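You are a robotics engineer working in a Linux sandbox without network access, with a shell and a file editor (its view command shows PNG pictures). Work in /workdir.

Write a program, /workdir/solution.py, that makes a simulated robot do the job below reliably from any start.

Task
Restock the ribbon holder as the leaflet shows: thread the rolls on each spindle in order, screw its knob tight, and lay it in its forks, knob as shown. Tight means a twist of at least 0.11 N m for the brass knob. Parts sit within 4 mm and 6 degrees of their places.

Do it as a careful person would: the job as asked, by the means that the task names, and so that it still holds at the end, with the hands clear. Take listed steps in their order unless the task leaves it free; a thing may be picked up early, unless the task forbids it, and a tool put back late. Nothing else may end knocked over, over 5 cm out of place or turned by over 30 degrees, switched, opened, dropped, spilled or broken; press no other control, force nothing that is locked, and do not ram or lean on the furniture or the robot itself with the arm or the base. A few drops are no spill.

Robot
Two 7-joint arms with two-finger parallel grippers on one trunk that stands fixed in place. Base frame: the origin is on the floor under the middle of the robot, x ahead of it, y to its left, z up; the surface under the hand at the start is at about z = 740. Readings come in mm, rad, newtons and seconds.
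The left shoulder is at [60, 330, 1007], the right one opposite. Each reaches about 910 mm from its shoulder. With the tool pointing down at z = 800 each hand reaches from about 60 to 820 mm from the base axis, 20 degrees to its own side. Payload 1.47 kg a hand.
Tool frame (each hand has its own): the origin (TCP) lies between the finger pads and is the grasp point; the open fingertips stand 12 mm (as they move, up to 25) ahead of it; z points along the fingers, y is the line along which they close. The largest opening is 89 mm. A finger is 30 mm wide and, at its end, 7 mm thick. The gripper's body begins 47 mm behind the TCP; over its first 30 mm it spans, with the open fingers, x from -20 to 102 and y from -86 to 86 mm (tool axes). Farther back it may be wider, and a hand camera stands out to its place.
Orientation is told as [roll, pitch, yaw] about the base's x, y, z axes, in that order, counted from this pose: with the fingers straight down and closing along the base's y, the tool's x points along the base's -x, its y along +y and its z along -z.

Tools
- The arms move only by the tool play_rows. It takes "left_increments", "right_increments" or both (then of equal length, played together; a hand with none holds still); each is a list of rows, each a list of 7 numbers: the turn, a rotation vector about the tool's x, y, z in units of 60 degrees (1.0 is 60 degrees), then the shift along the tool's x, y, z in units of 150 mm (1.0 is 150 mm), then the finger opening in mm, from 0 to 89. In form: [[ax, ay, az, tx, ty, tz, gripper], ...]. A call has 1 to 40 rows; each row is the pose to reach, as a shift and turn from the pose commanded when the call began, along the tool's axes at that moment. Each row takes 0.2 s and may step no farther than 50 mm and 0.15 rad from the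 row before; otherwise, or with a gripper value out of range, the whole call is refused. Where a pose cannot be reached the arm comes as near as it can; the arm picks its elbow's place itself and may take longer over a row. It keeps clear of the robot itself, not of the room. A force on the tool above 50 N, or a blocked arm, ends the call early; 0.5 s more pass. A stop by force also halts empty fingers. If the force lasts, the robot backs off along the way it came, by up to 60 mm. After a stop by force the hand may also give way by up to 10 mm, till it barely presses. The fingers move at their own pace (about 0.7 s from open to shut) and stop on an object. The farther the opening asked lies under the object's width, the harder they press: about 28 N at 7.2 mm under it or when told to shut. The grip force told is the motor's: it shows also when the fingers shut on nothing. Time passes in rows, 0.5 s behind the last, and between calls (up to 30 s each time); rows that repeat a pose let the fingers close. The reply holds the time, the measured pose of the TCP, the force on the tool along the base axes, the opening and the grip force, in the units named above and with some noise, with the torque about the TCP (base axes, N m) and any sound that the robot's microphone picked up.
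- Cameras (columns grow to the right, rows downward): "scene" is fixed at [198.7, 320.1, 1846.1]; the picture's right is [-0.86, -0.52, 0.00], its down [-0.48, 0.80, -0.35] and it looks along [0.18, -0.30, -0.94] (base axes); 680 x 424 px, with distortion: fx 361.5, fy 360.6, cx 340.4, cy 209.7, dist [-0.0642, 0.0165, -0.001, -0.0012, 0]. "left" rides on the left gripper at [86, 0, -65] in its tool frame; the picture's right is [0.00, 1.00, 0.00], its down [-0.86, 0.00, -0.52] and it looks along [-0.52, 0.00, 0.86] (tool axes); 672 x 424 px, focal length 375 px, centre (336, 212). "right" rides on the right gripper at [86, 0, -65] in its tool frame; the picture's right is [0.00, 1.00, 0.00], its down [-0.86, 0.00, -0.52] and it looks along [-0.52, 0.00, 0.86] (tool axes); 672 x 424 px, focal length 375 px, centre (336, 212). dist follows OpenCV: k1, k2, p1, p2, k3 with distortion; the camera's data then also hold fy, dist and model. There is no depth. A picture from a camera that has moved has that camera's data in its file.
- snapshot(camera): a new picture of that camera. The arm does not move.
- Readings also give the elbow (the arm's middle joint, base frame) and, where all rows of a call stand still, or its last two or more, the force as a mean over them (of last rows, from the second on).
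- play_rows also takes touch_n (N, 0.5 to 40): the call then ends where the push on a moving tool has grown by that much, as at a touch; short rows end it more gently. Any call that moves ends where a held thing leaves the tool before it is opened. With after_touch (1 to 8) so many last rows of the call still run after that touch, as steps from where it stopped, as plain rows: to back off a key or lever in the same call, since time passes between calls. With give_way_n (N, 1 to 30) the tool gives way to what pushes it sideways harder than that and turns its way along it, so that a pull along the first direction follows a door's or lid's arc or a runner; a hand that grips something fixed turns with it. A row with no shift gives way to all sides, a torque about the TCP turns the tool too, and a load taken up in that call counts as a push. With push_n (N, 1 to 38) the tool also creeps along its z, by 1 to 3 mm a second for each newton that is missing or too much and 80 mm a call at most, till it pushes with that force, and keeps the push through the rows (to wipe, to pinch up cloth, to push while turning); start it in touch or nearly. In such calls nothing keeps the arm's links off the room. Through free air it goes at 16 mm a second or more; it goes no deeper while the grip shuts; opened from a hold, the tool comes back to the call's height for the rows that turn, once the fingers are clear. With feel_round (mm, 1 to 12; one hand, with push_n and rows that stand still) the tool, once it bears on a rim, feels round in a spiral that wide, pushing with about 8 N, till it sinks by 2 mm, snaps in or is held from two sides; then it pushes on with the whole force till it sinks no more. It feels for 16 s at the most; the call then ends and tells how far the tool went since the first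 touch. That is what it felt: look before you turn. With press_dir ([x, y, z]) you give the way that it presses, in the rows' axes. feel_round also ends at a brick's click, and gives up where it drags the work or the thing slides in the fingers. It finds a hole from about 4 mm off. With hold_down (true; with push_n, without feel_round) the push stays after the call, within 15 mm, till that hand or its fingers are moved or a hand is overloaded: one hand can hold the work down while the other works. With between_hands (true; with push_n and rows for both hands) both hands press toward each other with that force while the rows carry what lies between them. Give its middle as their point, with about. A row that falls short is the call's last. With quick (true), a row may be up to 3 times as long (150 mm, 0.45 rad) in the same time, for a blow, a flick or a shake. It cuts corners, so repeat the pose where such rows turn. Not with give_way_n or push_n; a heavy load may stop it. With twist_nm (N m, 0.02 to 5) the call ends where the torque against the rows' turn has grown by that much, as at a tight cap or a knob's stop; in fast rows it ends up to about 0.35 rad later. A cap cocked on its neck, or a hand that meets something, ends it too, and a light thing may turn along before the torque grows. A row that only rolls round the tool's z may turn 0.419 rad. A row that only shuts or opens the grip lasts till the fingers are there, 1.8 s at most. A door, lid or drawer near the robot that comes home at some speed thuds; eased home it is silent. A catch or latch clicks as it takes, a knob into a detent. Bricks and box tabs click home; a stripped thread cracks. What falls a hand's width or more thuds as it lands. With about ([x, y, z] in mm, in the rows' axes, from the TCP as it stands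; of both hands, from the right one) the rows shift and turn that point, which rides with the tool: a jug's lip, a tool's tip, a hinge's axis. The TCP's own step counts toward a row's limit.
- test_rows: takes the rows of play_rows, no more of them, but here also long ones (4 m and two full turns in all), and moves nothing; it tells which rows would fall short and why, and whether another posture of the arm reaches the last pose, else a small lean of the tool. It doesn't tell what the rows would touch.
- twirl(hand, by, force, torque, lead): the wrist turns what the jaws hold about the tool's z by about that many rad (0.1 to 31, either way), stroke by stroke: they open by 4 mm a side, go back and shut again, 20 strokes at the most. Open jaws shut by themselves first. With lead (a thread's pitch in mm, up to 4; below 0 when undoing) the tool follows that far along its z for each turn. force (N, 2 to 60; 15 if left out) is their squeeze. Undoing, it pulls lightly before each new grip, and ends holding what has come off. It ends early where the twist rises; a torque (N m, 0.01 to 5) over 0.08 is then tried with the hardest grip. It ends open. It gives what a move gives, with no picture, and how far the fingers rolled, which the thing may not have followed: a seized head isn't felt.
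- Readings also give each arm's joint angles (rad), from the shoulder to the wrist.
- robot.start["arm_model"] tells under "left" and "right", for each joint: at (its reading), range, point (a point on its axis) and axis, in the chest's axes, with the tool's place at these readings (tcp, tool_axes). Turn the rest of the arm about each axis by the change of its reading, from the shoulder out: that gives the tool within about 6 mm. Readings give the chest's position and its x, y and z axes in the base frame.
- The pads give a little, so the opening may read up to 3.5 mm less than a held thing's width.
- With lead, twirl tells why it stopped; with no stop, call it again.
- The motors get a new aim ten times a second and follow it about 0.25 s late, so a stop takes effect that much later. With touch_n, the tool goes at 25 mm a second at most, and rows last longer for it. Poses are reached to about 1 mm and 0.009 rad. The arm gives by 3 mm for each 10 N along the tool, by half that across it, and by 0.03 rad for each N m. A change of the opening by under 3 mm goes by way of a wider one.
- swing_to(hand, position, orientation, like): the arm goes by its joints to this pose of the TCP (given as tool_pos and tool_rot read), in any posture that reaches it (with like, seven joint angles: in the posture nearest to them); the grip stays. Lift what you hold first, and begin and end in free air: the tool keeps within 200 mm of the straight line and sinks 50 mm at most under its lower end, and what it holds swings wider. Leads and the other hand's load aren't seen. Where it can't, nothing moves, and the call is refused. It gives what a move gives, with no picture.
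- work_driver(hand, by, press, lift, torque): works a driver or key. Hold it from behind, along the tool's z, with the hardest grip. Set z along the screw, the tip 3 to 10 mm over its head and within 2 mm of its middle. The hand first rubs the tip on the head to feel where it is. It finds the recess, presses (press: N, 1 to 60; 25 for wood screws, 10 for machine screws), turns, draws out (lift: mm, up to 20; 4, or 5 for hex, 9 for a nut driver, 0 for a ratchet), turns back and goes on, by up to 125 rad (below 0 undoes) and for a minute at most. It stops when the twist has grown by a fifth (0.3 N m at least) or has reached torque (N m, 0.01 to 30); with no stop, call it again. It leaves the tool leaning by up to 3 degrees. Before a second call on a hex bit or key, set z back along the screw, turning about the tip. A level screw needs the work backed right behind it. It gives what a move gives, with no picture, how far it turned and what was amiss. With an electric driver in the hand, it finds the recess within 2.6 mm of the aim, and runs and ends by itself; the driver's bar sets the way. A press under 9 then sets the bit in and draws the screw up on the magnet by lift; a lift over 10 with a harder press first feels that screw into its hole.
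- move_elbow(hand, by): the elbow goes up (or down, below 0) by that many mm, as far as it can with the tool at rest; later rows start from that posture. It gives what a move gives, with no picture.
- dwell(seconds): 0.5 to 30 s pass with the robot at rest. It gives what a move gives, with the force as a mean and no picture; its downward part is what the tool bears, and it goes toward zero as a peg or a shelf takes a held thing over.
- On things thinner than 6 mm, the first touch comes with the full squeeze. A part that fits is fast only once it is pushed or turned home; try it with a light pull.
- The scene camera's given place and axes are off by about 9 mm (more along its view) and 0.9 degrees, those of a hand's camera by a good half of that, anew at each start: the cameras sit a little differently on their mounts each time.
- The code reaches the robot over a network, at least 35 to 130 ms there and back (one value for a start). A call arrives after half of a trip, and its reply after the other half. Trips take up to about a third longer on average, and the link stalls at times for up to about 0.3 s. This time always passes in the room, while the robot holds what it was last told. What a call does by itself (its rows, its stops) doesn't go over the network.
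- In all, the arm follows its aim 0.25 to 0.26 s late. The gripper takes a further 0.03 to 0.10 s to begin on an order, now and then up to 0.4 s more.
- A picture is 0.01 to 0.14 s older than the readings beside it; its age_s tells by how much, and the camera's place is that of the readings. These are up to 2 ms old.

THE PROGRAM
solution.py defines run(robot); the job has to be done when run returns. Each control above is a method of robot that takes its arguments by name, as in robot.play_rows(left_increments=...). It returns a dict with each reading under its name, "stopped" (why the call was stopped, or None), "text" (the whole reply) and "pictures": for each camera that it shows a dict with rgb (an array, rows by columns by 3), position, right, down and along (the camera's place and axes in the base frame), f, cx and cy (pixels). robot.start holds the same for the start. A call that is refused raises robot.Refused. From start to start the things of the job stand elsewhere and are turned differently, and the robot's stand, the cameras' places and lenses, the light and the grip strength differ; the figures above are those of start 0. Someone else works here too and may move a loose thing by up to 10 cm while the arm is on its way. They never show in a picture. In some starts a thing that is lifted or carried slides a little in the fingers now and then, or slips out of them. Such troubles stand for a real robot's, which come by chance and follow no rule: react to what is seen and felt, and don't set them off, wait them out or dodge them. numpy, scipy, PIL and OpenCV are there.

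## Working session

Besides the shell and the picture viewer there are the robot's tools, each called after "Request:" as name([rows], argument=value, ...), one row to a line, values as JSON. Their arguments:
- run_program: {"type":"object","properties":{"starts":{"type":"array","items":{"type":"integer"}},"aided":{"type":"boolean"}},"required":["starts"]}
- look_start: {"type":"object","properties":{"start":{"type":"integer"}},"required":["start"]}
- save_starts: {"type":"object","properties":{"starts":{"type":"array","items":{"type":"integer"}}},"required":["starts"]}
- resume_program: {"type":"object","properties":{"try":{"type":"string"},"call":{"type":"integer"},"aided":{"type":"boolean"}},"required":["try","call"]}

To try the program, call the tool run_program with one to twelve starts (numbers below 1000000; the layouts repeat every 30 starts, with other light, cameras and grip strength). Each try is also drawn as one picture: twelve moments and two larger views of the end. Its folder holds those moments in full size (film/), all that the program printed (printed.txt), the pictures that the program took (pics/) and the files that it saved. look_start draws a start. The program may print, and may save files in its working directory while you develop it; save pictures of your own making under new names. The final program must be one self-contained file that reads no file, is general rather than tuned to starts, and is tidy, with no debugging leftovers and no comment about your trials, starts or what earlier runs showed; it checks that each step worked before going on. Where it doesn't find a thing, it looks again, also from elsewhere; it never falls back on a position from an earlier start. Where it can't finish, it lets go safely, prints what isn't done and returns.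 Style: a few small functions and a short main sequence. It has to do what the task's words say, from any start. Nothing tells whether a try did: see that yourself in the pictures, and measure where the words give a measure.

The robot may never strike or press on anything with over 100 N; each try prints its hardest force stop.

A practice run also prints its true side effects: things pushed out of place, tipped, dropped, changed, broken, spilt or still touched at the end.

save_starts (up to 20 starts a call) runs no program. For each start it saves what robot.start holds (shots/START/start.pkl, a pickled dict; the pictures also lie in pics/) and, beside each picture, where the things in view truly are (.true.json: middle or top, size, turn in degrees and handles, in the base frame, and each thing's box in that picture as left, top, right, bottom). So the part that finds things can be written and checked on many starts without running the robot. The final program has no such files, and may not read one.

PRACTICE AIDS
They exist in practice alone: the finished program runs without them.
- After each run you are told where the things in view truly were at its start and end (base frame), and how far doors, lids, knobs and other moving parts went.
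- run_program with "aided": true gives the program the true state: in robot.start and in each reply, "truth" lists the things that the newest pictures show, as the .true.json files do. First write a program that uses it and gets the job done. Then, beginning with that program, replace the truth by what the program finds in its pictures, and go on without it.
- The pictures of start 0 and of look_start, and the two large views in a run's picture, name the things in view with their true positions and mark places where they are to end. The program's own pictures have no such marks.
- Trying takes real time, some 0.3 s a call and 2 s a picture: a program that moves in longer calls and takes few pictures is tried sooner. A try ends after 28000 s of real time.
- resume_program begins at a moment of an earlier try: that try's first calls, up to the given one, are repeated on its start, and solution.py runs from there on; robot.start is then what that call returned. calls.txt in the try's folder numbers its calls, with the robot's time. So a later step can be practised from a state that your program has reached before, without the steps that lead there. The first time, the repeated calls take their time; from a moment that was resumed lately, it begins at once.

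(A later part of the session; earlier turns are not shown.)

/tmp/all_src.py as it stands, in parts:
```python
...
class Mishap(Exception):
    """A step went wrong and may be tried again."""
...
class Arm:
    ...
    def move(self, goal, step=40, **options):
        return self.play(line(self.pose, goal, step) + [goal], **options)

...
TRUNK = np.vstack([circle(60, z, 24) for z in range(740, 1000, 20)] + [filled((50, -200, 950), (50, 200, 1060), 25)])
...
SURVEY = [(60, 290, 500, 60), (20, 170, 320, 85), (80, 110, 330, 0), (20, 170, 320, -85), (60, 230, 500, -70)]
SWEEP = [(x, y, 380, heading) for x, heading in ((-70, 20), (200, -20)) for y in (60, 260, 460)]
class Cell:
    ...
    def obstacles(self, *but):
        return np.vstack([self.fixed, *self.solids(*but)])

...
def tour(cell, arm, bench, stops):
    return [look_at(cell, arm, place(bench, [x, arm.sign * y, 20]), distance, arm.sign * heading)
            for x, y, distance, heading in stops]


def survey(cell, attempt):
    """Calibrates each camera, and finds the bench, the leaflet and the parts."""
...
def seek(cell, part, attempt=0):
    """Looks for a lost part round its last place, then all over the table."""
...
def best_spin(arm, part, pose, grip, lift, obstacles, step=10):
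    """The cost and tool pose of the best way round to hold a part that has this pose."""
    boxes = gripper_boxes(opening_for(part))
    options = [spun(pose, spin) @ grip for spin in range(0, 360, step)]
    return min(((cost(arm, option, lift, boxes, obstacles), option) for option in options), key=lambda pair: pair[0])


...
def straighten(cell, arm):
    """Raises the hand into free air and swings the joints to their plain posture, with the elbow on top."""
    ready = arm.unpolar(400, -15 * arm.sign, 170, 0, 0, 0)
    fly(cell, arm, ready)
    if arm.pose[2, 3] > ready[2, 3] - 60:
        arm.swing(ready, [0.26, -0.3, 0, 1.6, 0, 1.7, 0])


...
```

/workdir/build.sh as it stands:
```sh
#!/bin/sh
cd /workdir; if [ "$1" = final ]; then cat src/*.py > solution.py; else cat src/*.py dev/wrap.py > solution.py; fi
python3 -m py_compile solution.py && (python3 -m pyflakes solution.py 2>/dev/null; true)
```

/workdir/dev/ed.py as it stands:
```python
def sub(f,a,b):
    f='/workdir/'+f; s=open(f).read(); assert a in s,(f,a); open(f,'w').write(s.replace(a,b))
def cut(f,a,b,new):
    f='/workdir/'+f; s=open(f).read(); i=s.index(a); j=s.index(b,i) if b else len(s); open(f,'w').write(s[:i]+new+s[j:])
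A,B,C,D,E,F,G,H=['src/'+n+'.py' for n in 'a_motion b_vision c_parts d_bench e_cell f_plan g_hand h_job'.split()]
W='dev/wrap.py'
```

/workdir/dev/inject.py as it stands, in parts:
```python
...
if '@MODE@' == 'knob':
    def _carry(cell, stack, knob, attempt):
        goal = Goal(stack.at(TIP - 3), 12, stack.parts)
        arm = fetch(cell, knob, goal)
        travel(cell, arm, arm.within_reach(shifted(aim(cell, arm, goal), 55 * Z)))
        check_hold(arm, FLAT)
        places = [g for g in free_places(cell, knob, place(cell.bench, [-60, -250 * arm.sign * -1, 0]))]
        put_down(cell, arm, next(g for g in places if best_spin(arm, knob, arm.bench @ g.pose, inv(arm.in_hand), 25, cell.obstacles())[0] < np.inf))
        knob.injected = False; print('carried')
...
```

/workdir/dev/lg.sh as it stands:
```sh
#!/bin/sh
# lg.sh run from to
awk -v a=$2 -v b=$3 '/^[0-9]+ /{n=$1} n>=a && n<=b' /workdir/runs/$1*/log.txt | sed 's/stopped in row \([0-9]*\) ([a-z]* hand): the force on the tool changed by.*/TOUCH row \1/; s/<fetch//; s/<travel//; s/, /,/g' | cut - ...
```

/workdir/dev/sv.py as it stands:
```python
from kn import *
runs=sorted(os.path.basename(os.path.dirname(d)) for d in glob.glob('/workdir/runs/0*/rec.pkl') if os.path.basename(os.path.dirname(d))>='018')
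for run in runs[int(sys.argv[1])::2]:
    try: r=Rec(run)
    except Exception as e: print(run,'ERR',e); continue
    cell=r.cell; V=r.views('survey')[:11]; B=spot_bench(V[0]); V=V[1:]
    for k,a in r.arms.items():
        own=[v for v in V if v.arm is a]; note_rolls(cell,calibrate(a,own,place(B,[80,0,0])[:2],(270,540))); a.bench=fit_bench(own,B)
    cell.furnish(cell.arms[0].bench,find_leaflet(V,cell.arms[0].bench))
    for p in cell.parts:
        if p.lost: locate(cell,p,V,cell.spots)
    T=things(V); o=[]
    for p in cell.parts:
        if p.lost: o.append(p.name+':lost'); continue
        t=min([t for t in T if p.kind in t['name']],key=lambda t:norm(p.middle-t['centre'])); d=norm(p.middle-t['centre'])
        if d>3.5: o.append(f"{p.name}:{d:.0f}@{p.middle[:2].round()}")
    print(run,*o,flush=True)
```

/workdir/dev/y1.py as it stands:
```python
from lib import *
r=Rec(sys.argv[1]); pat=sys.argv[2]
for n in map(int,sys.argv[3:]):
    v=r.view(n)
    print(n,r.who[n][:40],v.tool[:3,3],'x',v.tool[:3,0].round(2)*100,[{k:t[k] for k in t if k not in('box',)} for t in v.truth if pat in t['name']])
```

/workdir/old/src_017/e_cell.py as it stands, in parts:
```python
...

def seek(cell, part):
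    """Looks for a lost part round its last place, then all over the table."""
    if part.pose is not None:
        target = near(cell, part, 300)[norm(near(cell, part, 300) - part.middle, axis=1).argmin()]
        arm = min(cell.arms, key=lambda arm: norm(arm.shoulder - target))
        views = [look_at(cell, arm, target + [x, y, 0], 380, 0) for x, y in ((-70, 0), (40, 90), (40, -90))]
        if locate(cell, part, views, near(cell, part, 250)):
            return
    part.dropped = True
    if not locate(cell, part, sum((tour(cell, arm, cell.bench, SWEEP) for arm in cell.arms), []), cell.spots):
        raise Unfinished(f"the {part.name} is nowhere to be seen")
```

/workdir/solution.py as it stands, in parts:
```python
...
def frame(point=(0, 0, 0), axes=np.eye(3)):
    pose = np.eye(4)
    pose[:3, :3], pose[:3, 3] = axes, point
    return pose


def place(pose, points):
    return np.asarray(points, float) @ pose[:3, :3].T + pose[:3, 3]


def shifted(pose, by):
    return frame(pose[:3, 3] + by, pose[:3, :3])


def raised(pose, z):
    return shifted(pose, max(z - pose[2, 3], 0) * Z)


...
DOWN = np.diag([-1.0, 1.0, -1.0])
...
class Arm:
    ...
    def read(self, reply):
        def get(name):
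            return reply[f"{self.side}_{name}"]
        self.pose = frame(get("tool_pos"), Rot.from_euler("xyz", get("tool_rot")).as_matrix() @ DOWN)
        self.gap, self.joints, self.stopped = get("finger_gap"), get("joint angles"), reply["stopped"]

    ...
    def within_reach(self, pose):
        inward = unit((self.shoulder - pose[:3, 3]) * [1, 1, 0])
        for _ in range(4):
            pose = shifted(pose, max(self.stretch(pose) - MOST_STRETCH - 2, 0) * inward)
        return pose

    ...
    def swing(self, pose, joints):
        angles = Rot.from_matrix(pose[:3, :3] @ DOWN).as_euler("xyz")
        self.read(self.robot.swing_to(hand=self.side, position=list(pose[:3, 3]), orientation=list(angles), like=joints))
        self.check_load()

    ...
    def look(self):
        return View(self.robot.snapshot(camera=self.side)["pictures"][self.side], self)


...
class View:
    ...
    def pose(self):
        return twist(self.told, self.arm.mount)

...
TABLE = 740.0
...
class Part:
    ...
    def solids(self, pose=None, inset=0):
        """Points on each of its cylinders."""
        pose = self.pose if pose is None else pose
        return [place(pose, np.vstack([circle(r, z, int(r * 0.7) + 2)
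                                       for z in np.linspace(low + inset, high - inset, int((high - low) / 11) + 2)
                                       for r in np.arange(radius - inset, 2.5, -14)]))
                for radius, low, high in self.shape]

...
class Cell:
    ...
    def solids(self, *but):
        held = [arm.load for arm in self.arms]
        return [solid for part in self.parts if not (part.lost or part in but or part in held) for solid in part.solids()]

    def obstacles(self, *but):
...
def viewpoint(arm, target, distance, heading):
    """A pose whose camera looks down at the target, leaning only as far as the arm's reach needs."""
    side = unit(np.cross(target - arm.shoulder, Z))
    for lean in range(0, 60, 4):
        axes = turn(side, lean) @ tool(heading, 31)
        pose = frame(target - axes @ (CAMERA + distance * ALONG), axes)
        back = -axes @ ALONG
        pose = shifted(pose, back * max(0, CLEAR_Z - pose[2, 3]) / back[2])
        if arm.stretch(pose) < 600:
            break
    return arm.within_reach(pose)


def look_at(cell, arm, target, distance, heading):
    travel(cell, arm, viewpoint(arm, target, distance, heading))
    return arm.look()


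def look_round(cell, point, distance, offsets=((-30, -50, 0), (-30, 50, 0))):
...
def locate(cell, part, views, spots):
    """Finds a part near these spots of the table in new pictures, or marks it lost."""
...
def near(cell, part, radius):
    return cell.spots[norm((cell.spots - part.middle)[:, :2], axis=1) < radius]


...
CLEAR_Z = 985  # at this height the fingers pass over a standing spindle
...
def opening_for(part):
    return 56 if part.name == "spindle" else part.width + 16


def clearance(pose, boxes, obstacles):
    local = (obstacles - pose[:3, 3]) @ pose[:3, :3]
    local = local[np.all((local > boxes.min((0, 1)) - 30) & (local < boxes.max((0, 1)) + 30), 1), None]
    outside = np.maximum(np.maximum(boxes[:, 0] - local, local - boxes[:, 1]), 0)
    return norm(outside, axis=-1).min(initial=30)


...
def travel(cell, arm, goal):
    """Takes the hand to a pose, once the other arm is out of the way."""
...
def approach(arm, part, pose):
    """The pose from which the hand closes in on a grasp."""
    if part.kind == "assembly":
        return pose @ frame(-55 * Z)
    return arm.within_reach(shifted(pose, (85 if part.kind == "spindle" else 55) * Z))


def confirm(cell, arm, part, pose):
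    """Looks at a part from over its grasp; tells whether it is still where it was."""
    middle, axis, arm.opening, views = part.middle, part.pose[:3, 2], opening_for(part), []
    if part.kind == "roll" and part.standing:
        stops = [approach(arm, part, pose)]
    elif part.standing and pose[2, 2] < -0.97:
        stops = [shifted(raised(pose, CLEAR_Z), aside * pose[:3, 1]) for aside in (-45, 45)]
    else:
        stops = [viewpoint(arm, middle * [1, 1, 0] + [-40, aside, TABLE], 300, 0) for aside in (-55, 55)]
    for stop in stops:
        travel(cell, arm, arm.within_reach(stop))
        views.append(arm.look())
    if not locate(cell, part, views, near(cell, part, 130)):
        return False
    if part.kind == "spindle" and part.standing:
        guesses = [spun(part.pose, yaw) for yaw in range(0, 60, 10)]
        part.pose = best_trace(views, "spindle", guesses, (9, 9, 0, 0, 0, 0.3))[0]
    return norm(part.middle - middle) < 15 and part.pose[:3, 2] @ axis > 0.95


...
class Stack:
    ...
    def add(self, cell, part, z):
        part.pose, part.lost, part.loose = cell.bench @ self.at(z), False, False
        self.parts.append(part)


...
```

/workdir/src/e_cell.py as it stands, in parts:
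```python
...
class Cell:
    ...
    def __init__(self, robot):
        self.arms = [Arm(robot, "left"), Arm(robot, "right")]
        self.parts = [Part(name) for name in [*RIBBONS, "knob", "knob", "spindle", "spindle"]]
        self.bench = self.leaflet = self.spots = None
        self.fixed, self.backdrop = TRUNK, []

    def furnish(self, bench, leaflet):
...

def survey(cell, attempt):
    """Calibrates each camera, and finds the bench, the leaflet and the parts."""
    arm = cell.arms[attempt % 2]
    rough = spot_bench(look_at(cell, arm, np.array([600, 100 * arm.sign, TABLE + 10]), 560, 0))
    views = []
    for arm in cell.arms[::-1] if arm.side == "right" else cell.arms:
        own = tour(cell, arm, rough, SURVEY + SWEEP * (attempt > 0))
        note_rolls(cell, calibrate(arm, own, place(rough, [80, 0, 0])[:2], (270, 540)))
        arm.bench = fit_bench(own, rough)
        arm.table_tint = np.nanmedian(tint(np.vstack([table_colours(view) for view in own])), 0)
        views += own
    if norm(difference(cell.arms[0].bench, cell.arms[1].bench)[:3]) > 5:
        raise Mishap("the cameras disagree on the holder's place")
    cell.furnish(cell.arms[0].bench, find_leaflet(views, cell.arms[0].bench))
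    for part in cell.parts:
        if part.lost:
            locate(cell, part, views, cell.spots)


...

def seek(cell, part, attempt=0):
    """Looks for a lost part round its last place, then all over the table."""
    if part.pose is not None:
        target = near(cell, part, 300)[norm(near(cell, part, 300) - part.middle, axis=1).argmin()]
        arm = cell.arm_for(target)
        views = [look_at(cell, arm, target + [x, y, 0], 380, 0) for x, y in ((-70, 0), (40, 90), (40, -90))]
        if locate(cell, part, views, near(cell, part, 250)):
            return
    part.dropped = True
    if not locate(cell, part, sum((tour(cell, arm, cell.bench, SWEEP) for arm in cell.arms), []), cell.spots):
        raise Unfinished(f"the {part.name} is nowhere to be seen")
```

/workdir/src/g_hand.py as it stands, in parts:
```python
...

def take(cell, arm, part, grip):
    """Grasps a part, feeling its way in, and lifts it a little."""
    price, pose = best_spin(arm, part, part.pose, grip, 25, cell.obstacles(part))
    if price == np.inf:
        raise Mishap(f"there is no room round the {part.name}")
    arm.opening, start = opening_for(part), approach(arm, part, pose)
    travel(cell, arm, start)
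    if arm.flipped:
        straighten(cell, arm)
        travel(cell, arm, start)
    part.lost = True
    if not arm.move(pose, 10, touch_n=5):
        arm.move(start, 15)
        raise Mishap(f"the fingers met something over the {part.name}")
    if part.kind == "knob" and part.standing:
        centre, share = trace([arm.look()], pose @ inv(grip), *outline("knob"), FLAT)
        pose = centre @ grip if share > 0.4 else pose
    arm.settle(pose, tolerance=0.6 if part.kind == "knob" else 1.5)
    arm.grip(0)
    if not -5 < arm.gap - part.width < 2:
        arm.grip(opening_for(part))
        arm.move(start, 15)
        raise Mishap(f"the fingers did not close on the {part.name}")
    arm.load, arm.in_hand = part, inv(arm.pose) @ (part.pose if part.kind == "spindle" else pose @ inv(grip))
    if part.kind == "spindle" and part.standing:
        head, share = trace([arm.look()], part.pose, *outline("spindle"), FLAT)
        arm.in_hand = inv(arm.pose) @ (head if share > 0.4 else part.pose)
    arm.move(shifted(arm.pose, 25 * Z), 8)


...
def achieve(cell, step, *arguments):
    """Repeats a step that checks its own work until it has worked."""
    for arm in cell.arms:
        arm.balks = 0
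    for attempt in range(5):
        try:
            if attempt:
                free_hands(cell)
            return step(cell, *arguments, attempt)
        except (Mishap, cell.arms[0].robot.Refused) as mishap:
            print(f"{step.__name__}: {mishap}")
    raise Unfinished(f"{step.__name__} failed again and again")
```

```bash
cd /workdir/dev; cat > e.py <<'E'
from ed import *
cut(G,'def confirm(cell, arm, part, pose):','    if part.kind == "spindle" and part.standing:\n        guesses','''def close_looks(arm, part, pose):
    """The poses over a grasp from which the camera sees the part well, if there are any."""
    if part.standing and part.kind == "roll" and pose[2, 2] < -0.5:
        return [approach(arm, part, pose)]
    if part.standing and pose[2, 2] < -0.97:
        return [shifted(raised(pose, CLEAR_Z), aside * pose[:3, 1]) for aside in (-45, 45)]
    return []


def confirm(cell, arm, part, pose):
    """Looks at a part from over its grasp, or else from farther off; tells whether it is still where it was."""
    middle, axis, arm.opening = part.middle, part.pose[:3, 2], opening_for(part)
    farther = [viewpoint(arm, middle * [1, 1, 0] + [-40, aside, TABLE], 300, 0) for aside in (-55, 55)]
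    for stops in close_looks(arm, part, pose), farther:
        views = [look_from(cell, arm, stop) for stop in stops]
        if views and locate(cell, part, views, near(cell, part, 130)):
            break
    else:
        return False
''')
sub(E,'''            break
    return arm.within_reach(pose)


def look_at(cell, arm, target, distance, heading):
    travel(cell, arm, viewpoint(arm, target, distance, heading))
    return arm.look()
''','''            break
    return pose


def look_from(cell, arm, pose):
    travel(cell, arm, arm.within_reach(pose))
    return arm.look()


def look_at(cell, arm, target, distance, heading):
    return look_from(cell, arm, viewpoint(arm, target, distance, heading))
''')
E
python3 e.py; cd ..; grep -n "viewpoint" src/*.py; cat dev/mk_inject.sh; dev/mk_inject.sh knob "knob=99"; tail -5 solution.py; awk 'length>120' src/*.py
```

```text
src/e_cell.py:48:def viewpoint(arm, target, distance, heading):
src/e_cell.py:67:    return look_from(cell, arm, viewpoint(arm, target, distance, heading))
src/g_hand.py:24:    farther = [viewpoint(arm, middle * [1, 1, 0] + [-40, aside, TABLE], 300, 0) for aside in (-55, 55)]
#!/bin/sh
cd /workdir; (cat src/*.py dev/wrap.py; sed "s/@DROPS@/$2/; s/@MODE@/$1/" dev/inject.py) > solution.py; python3 -m py_compile solution.py
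            if not knobs: break
            knob = knobs[k % len(knobs)]
            try: achieve(cell, _carry, stacks[k % 2], knob)
            except Unfinished as e:
                print('FAILED', e); free_hands(cell); knob.loose = False
        self.read(self.robot.swing_to(hand=self.side, position=list(pose[:3, 3]), orientation=list(angles), like=joints))
        return [solid for part in self.parts if not (part.lost or part in but or part in held) for solid in part.solids()]
    depth = max(d for d in np.linspace(0, goal.lift, 20) if d == 0 or clearance(shifted(hover, -d * Z), boxes, shaft) > 6)
```

Request:
run_program(starts=[60,62,67,79], aided=true)

```text
start 60: the program ran to its end; ended at 1050 s after 477 calls; force stops 0; side effects: ribbon knob1 was dropped, not set down; ribbon knob0 was dropped, not set down; picture: runs/025_start60/film.png
truly, at the start (base frame, mm): silver spindle middle [421.0, 174.0, 831.0], turned -72.0 degrees; narrow ribbon roll middle [409.0, 483.0, 750.0], turned -150.0 degrees; narrow ribbon roll middle [562.0, 467.0, 750.0], turned 133.0 degrees; narrow ribbon roll middle [349.0, 281.0, 750.0], turned -5.0 degrees; narrow ribbon roll middle [654.0, 210.0, 750.0], turned 17.0 degrees; narrow ribbon roll middle [313.0, 397.0, 750.0], turned 120.0 degrees; narrow ribbon roll middle [513.0, 248.0, 750.0], turned 142.0 degrees; narrow ribbon roll middle [442.0, 337.0, 750.0], turned -155.0 degrees; silver spindle middle [317.0, 51.0, 831.0], turned -171.0 degrees; wide ribbon roll middle [437.0, -389.0, 754.0], turned -125.0 degrees; wide ribbon roll middle [376.0, -279.0, 754.0], turned 11.0 degrees; wide ribbon roll middle [654.0, -141.0, 754.0], turned -142.0 degrees; wide ribbon roll middle [673.0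, -291.0, 754.0], turned -149.0 degrees; wide ribbon roll middle [386.0, -164.0, 754.0], turned 8.0 degrees; brass knob middle [463.0, -140.0, 756.0], turned 121.0 degrees; brass knob middle [499.0, -291.0, 756.0], turned 2.0 degrees
truly, at the end (base frame, mm): silver spindle middle [421.0, 174.0, 831.0], turned -72.0 degrees; narrow ribbon roll middle [409.0, 483.0, 750.0], turned -150.0 degrees; narrow ribbon roll middle [562.0, 467.0, 750.0], turned 133.0 degrees; narrow ribbon roll middle [349.0, 281.0, 750.0], turned -5.0 degrees; narrow ribbon roll middle [654.0, 210.0, 750.0], turned 17.0 degrees; narrow ribbon roll middle [313.0, 397.0, 750.0], turned 120.0 degrees; narrow ribbon roll middle [513.0, 248.0, 750.0], turned 142.0 degrees; narrow ribbon roll middle [442.0, 337.0, 750.0], turned -155.0 degrees; silver spindle middle [317.0, 51.0, 831.0], turned -171.0 degrees; wide ribbon roll middle [437.0, -389.0, 754.0], turned -125.0 degrees; wide ribbon roll middle [376.0, -279.0, 754.0], turned 11.0 degrees; wide ribbon roll middle [665.0, -141.0, 754.0], turned -145.0 degrees; wide ribbon roll middle [673.0, -291.0, 754.0], turned -149.0 degrees; wide ribbon roll middle [386.0, -164.0, 754.0], turned 8.0 degrees; brass knob middle [625.0, -4.0, 764.0], turned 73.0 degrees; brass knob middle [448.0, -237.0, 756.0], turned 55.0 degrees
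[41 t100] _carry: the knob slipped out of the fingers
[115 t248] carried
[131 t274] _carry: the knob slipped out of the fingers
[189 t416] carried
[208 t445] _carry: the knob slipped out of the fingers
[243 t519] FAILED the knob is nowhere to be seen
[261 t549] _carry: the knob slipped out of the fingers
[319 t694] carried
[332 t712] _carry: the knob slipped out of the fingers
[400 t867] carried
[419 t896] _carry: the knob slipped out of the fingers
[477 t1050] carried
end 477 1050.4

start 62: the program ran to its end; ended at 887 s after 407 calls; force stops 0; side effects: ribbon knob1 was dropped, not set down; ribbon knob0 was dropped, not set down; picture: runs/025_start62/film.png
truly, at the start (base frame, mm): silver spindle middle [679.0, 425.0, 831.0], turned 24.0 degrees; narrow ribbon roll middle [577.0, 355.0, 750.0], turned -41.0 degrees; narrow ribbon roll middle [693.0, 513.0, 750.0], turned 121.0 degrees; narrow ribbon roll middle [538.0, 487.0, 750.0], turned 6.0 degrees; narrow ribbon roll middle [433.0, 269.0, 750.0], turned -94.0 degrees; narrow ribbon roll middle [545.0, 585.0, 750.0], turned -58.0 degrees; narrow ribbon roll middle [448.0, 582.0, 750.0], turned -112.0 degrees; narrow ribbon roll middle [411.0, 356.0, 750.0], turned 70.0 degrees; silver spindle middle [420.0, 176.0, 831.0], turned 143.0 degrees; wide ribbon roll middle [485.0, -61.0, 754.0], turned 123.0 degrees; wide ribbon roll middle [569.0, -61.0, 754.0], turned -90.0 degrees; wide ribbon roll middle [677.0, -74.0, 754.0], turned 69.0 degrees; wide ribbon roll middle [547.0, -291.0, 754.0], turned 125.0 degrees; wide ribbon roll middle [441.0, -184.0, 754.0], turned 50.0 degrees; brass knob middle [676.0, 304.0, 756.0], turned 66.0 degrees; brass knob middle [401.0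, -50.0, 756.0], turned 155.0 degrees
truly, at the end (base frame, mm): silver spindle middle [679.0, 425.0, 831.0], turned 24.0 degrees; narrow ribbon roll middle [572.0, 355.0, 750.0], turned -36.0 degrees; narrow ribbon roll middle [693.0, 513.0, 750.0], turned 121.0 degrees; narrow ribbon roll middle [433.0, 269.0, 750.0], turned -94.0 degrees; narrow ribbon roll middle [545.0, 585.0, 750.0], turned -58.0 degrees; narrow ribbon roll middle [411.0, 356.0, 750.0], turned 70.0 degrees; silver spindle middle [420.0, 177.0, 831.0], turned 143.0 degrees; wide ribbon roll middle [485.0, -61.0, 754.0], turned 123.0 degrees; wide ribbon roll middle [569.0, -61.0, 754.0], turned -90.0 degrees; wide ribbon roll middle [677.0, -74.0, 754.0], turned 69.0 degrees; wide ribbon roll middle [547.0, -291.0, 754.0], turned 125.0 degrees; wide ribbon roll middle [441.0, -184.0, 754.0], turned 50.0 degrees; brass knob middle [610.0, 374.0, 756.0], turned 14.0 degrees; brass knob middle [500.0, 375.0, 756.0], turned -48.0 degrees
[40 t99] _carry: the knob slipped out of the fingers
[47 t108] _carry: no hand can get at the knob
[53 t127] _carry: no hand can get at the knob
[61 t150] _carry: no hand can get at the knob
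[67 t168] _carry: no hand can get at the knob
[67 t168] FAILED _carry failed again and again
[80 t200] _carry: the knob slipped out of the fingers
[104 t238] carried
[118 t258] _carry: the knob slipped out of the fingers
[174 t375] carried
[186 t391] _carry: the fingers did not close on the knob
[209 t424] _carry: the knob slipped out of the fingers
[246 t494] carried
[259 t512] _carry: the knob slipped out of the fingers
[313 t639] carried
[327 t659] _carry: the knob slipped out of the fingers
[341 t707] _carry: the fingers met something over the knob
[356 t759] _carry: the fingers met something over the knob
[407 t887] carried
end 407 887.0

start 67: the program ran to its end; ended at 419 s after 188 calls; force stops 0; side effects: ribbon knob1 on the floor; ribbon knob0 was dropped, not set down; ribbon knob1 was dropped, not set down; picture: runs/025_start67/film.png
truly, at the start (base frame, mm): silver spindle middle [443.0, 359.0, 831.0], turned -22.0 degrees; narrow ribbon roll middle [639.0, 476.0, 750.0], turned -6.0 degrees; narrow ribbon roll middle [606.0, 365.0, 750.0], turned -176.0 degrees; narrow ribbon roll middle [724.0, 223.0, 750.0], turned 38.0 degrees; narrow ribbon roll middle [618.0, 207.0, 750.0], turned -19.0 degrees; narrow ribbon roll middle [855.0, 256.0, 750.0], turned -140.0 degrees; narrow ribbon roll middle [475.0, 200.0, 750.0], turned -97.0 degrees; narrow ribbon roll middle [713.0, 353.0, 750.0], turned -6.0 degrees; silver spindle middle [566.0, 281.0, 831.0], turned 108.0 degrees; wide ribbon roll middle [666.0, -379.0, 754.0], turned -117.0 degrees; wide ribbon roll middle [515.0, -191.0, 754.0], turned 46.0 degrees; wide ribbon roll middle [700.0, -276.0, 754.0], turned 112.0 degrees; wide ribbon roll middle [505.0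, -318.0, 754.0], turned -149.0 degrees; wide ribbon roll middle [630.0, -135.0, 754.0], turned 2.0 degrees; brass knob middle [481.0, 424.0, 756.0], turned -110.0 degrees; brass knob middle [441.0, -61.0, 756.0], turned 21.0 degrees
truly, at the end (base frame, mm): silver spindle middle [443.0, 359.0, 831.0], turned -22.0 degrees; narrow ribbon roll middle [639.0, 476.0, 750.0], turned -6.0 degrees; narrow ribbon roll middle [606.0, 365.0, 750.0], turned -176.0 degrees; narrow ribbon roll middle [724.0, 223.0, 750.0], turned 38.0 degrees; narrow ribbon roll middle [624.0, 203.0, 750.0], turned -21.0 degrees; narrow ribbon roll middle [855.0, 256.0, 750.0], turned -140.0 degrees; narrow ribbon roll middle [475.0, 200.0, 750.0], turned -97.0 degrees; narrow ribbon roll middle [713.0, 353.0, 750.0], turned -6.0 degrees; silver spindle middle [588.0, 306.0, 831.0], turned 95.0 degrees; wide ribbon roll middle [666.0, -379.0, 754.0], turned -117.0 degrees; wide ribbon roll middle [515.0, -191.0, 754.0], turned 46.0 degrees; wide ribbon roll middle [700.0, -276.0, 754.0], turned 112.0 degrees; wide ribbon roll middle [505.0, -318.0, 754.0], turned -149.0 degrees; wide ribbon roll middle [630.0, -135.0, 754.0], turned 2.0 degrees; brass knob middle [597.0, 251.0, 756.0], turned -155.0 degrees; brass knob middle [-317.0, -1062.0, 16.0], turned -75.0 degrees
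[40 t100] _carry: the knob slipped out of the fingers
[72 t153] FAILED the knob is nowhere to be seen
[85 t180] _carry: the knob slipped out of the fingers
[140 t309] carried
[155 t329] _carry: the knob slipped out of the fingers
[162 t339] _carry: no hand can get at the knob
[168 t364] _carry: no hand can get at the knob
[178 t392] _carry: no hand can get at the knob
[188 t419] _carry: no hand can get at the knob
[188 t419] FAILED _carry failed again and again
end 188 418.6

start 79: the program ran to its end; ended at 876 s after 298 calls; force stops 0; side effects: ribbon knob0 was dropped, not set down; ribbon knob1 was dropped, not set down; picture: runs/025_start79/film.png
truly, at the start (base frame, mm): silver spindle middle [453.0, 58.0, 831.0], turned 75.0 degrees; narrow ribbon roll middle [487.0, 191.0, 750.0], turned -104.0 degrees; narrow ribbon roll middle [437.0, 418.0, 750.0], turned -59.0 degrees; narrow ribbon roll middle [587.0, 359.0, 750.0], turned 73.0 degrees; narrow ribbon roll middle [447.0, 308.0, 750.0], turned 117.0 degrees; narrow ribbon roll middle [588.0, 188.0, 750.0], turned -17.0 degrees; narrow ribbon roll middle [573.0, 99.0, 750.0], turned -104.0 degrees; narrow ribbon roll middle [714.0, 179.0, 750.0], turned -29.0 degrees; silver spindle middle [439.0, -244.0, 831.0], turned 47.0 degrees; wide ribbon roll middle [678.0, -274.0, 754.0], turned -47.0 degrees; wide ribbon roll middle [429.0, -40.0, 754.0], turned 115.0 degrees; wide ribbon roll middle [443.0, -140.0, 754.0], turned 139.0 degrees; wide ribbon roll middle [554.0, -357.0, 754.0], turned -5.0 degrees; wide ribbon roll middle [694.0, -408.0, 754.0], turned 158.0 degrees; brass knob middle [409.0, 214.0, 756.0], turned 58.0 degrees; brass knob middle [529.0, -268.0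, 756.0], turned 94.0 degrees
truly, at the end (base frame, mm): silver spindle middle [453.0, 58.0, 831.0], turned 75.0 degrees; narrow ribbon roll middle [493.0, 188.0, 750.0], turned -104.0 degrees; narrow ribbon roll middle [437.0, 418.0, 750.0], turned -59.0 degrees; narrow ribbon roll middle [587.0, 359.0, 750.0], turned 73.0 degrees; narrow ribbon roll middle [447.0, 308.0, 750.0], turned 117.0 degrees; narrow ribbon roll middle [588.0, 188.0, 750.0], turned -17.0 degrees; narrow ribbon roll middle [573.0, 99.0, 750.0], turned -104.0 degrees; narrow ribbon roll middle [714.0, 179.0, 750.0], turned -29.0 degrees; silver spindle middle [439.0, -244.0, 831.0], turned 47.0 degrees; wide ribbon roll middle [678.0, -274.0, 754.0], turned -47.0 degrees; wide ribbon roll middle [429.0, -40.0, 754.0], turned 115.0 degrees; wide ribbon roll middle [443.0, -140.0, 754.0], turned 139.0 degrees; wide ribbon roll middle [554.0, -357.0, 754.0], turned -5.0 degrees; wide ribbon roll middle [694.0, -408.0, 754.0], turned 158.0 degrees; brass knob middle [387.0, 161.0, 755.0], turned -124.0 degrees; brass knob middle [437.0, 164.0, 756.0], turned -21.0 degrees
[37 t91] _carry: the knob slipped out of the fingers
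[89 t212] carried
[103 t233] _carry: the knob slipped out of the fingers
[131 t314] _carry: there is no room round the knob
[154 t380] _carry: there is no room round the knob
[154 t380] _carry: no hand can get at the knob
[160 t407] _carry: no hand can get at the knob
[160 t407] FAILED _carry failed again and again
[173 t451] _carry: the knob slipped out of the fingers
[183 t477] _carry: no hand can get at the knob
[190 t518] _carry: no hand can get at the knob
[196 t553] _carry: no hand can get at the knob
[260 t739] carried
[273 t757] _carry: the knob slipped out of the fingers
[280 t767] _carry: no hand can get at the knob
[286 t804] _carry: no hand can get at the knob
[292 t841] _carry: no hand can get at the knob
[298 t876] _carry: no hand can get at the knob
[298 t876] FAILED _carry failed again and again
end 298 875.8
```

```bash
cd /workdir/dev; for a in "025_start62 40 55" "025_start67 155 170" "025_start79 103 135" "025_start79 273 290"; do echo "== $a"; ./lg.sh $a 150 | grep -E "locate|plan_fetch|!!!"; done; python3 y1.py 025_start62 knob 46 | cut -c1-700;  python3 y1.py 025_start67 knob 161 | cut -c1-700; python3 y1.py 025_start79 knob 279 | cut -c1-700
```

```text
== 025_start62 40 55
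!!! _carry: the knob slipped out of the fingers
    locate knob True (array([609.7,375. ,755.9]),array([ 0.3,-1. , 0.1]))
!!! _carry: no hand can get at the knob
    locate knob True (array([609.7,374. ,755.9]),array([ 0.2,-1. , 0.1]))
!!! _carry: no hand can get at the knob
== 025_start67 155 170
!!! _carry: the knob slipped out of the fingers
    locate knob True (array([596.3,250.1,756.5]),array([ 0., 0.,-1.]))
!!! _carry: no hand can get at the knob
    locate knob True (array([595.4,249.1,756.5]),array([ 0., 0.,-1.]))
!!! _carry: no hand can get at the knob
== 025_start79 103 135
!!! _carry: the knob slipped out of the fingers
    locate knob True (array([495.8,284.1,756.5]),array([ 0., 0.,-1.]))
    plan_fetch knob left tilt 120 polar [ 446.8   -7.5 -239.7    0.8    0.6  127.5] stretch 553 stopover [ -17.9 -148.2]
    locate knob True (array([496.7,283. ,756.5]),array([ 0., 0.,-1.]))
    plan_fetch knob right tilt 65 polar [ 462.8   13.8 -228.7    0.5    0.2 -108.4] stretch 454 stopover [ -17.9 -164.7]
    locate knob True (array([ 495.7,-195. , 755.9]),array([-0. ,-1. , 0.1]))
!!! _carry: there is no room round the knob
    plan_fetch knob right tilt 90 polar [ 454.4   15.2 -234.    -0.     0.2   74. ] stretch 425 stopover [ -17.9 -181.2]
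    locate knob True (array([ 495.7,-195. , 755.9]),array([ 0. ,-1. , 0.1]))
== 025_start79 273 290
!!! _carry: the knob slipped out of the fingers
    locate knob True (array([436.9,165.1,755.9]),array([0.4,0.9,0.1]))
!!! _carry: no hand can get at the knob
    locate knob True (array([437. ,165.1,755.9]),array([0.3,0.9,0.1]))
!!! _carry: no hand can get at the knobTraceback (most recent call last):
  File "/workdir/dev/y1.py", line 4, in <module>
    v=r.view(n)
  File "/workdir/dev/lib.py", line 62, in view
    cam=s.R[n][1]['camera']; a=s.arms[cam]
        ~~~~~~~~~^^^^^^^^^^
KeyError: 'camera'
Traceback (most recent call last):
  File "/workdir/dev/y1.py", line 4, in <module>
    v=r.view(n)
  File "/workdir/dev/lib.py", line 62, in view
    cam=s.R[n][1]['camera']; a=s.arms[cam]
        ~~~~~~~~~^^^^^^^^^^
KeyError: 'camera'
Traceback (most recent call last):
  File "/workdir/dev/y1.py", line 4, in <module>
    v=r.view(n)
  File "/workdir/dev/lib.py", line 62, in view
    cam=s.R[n][1]['camera']; a=s.arms[cam]
        ~~~~~~~~~^^^^^^^^^^
KeyError: 'camera'
```

```bash
cd /workdir/dev; cat > e.py <<'E'
from ed import *
sub(A,'''        angles = Rot.from_matrix(pose[:3, :3] @ DOWN).as_euler("xyz")
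        self.read(self.robot.swing_to(hand=self.side, position=list(pose[:3, 3]), orientation=list(angles), like=joints))
''','''        position, angles = list(pose[:3, 3]), list(Rot.from_matrix(pose[:3, :3] @ DOWN).as_euler("xyz"))
        self.read(self.robot.swing_to(hand=self.side, position=position, orientation=angles, like=joints))
''')
sub(E,'''        held = [arm.load for arm in self.arms]
        return [solid for part in self.parts if not (part.lost or part in but or part in held) for solid in part.solids()]
''','''        left_out = [*but, *(arm.load for arm in self.arms)]
        return [solid for part in self.parts if not (part.lost or part in left_out) for solid in part.solids()]
''')
sub(H,'''    depth = max(d for d in np.linspace(0, goal.lift, 20) if d == 0 or clearance(shifted(hover, -d * Z), boxes, shaft) > 6)
''','''    depths = [d for d in np.linspace(0, goal.lift, 20) if clearance(shifted(hover, -d * Z), boxes, shaft) > 6]
    depth = max(depths, default=0)
''')
E
python3 e.py; cd ..; ./build.sh final; awk 'length>120' solution.py; python3 -m pyflakes solution.py; python3 - <<'E'
import ast,re,collections
s=open('/workdir/solution.py').read(); t=ast.parse(s)
names=set()
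for n in ast.walk(t):
    if isinstance(n,(ast.FunctionDef,ast.ClassDef)): names.add(n.name)
    if isinstance(n,ast.Name) and isinstance(n.ctx,ast.Store): names.add(n.id)
    if isinstance(n,ast.Attribute) and isinstance(n.ctx,ast.Store): names.add(n.attr)
for k in sorted(names):
    if len(re.findall(r'\b'+k+r'\b',s))<2: print('once',k)
for f in ast.walk(t):
    if isinstance(f,ast.FunctionDef):
        used={n.id for n in ast.walk(f) if isinstance(n,ast.Name) and isinstance(n.ctx,ast.Load)}
        st={n.id for n in ast.walk(f) if isinstance(n,ast.Name) and isinstance(n.ctx,ast.Store)}|{a.arg for a in f.args.args}
        if st-used-{'_','self'}: print(f.name,st-used-{'_','self'})
        if f.end_lineno-f.lineno>24: print('long',f.name,f.end_lineno-f.lineno)
E
./build.sh
```

```text
once run
seek {'attempt'}
long take 27
check_socket {'attempt'}
set_aside {'attempt'}
seat_spindle {'attempt'}
thread_roll {'attempt'}
screw_knob {'attempt'}
lay_spindle {'attempt'}
python3.13: No module named pyflakes
```

```bash
cd /workdir/dev; cat > e.py <<'E'
from ed import *
import re
sub(E,'''        self.fixed, self.backdrop = TRUNK, []
''','''        self.fixed, self.backdrop, self.surveys = TRUNK, [], 0
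''')
sub(E,'''def survey(cell, attempt):
    """Calibrates each camera, and finds the bench, the leaflet and the parts."""
    arm = cell.arms[attempt % 2]
''','''def survey(cell):
    """Calibrates each camera, and finds the bench, the leaflet and the parts; when repeated, it looks from more places."""
    arm, stops = cell.arms[cell.surveys % 2], SURVEY + SWEEP * (cell.surveys > 0)
    cell.surveys += 1
''')
sub(E,'"""Calibrates each camera, and finds the bench, the leaflet and the parts; when repeated, it looks from more places."""','"""Calibrates each camera and finds the bench, the leaflet and the parts; a repeat looks from more places."""')
sub(E,'own = tour(cell, arm, rough, SURVEY + SWEEP * (attempt > 0))','own = tour(cell, arm, rough, stops)')
sub(E,'def seek(cell, part, attempt=0):','def seek(cell, part):')
sub(G,'return step(cell, *arguments, attempt)','return step(cell, *arguments)')
sub(H,', attempt):','):')
cut(G,'def take(cell, arm, part, grip):','    if part.kind == "knob" and part.standing:','''def reach_for(cell, arm, part, grip):
    """Brings the open fingers round a part, feeling the way in; returns the grasp and the pose before it."""
    price, pose = best_spin(arm, part, part.pose, grip, 25, cell.obstacles(part))
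    if price == np.inf:
        raise Mishap(f"there is no room round the {part.name}")
    arm.opening, start = opening_for(part), approach(arm, part, pose)
    travel(cell, arm, start)
    if arm.flipped:
        straighten(cell, arm)
        travel(cell, arm, start)
    part.lost = True
    if not arm.move(pose, 10, touch_n=5):
        arm.move(start, 15)
        raise Mishap(f"the fingers met something over the {part.name}")
    return pose, start


def take(cell, arm, part, grip):
    """Grasps a part and lifts it a little."""
    pose, start = reach_for(cell, arm, part, grip)
''')
sub('dev/inject.py','def _carry(cell, stack, knob, attempt):','def _carry(cell, stack, knob):')
E
python3 e.py; cd ..; ./build.sh; grep -n attempt src/*.py; awk 'length>120' src/*.py; cd dev; timeout 500 python3 sv.py 2>&1 | tail -5
```

```text
src/g_hand.py:147:    for attempt in range(5):
src/g_hand.py:149:            if attempt:
Traceback (most recent call last):
  File "/workdir/dev/sv.py", line 3, in <module>
    for run in runs[int(sys.argv[1])::2]:
                        ~~~~~~~~^^^
IndexError: list index out of range
```

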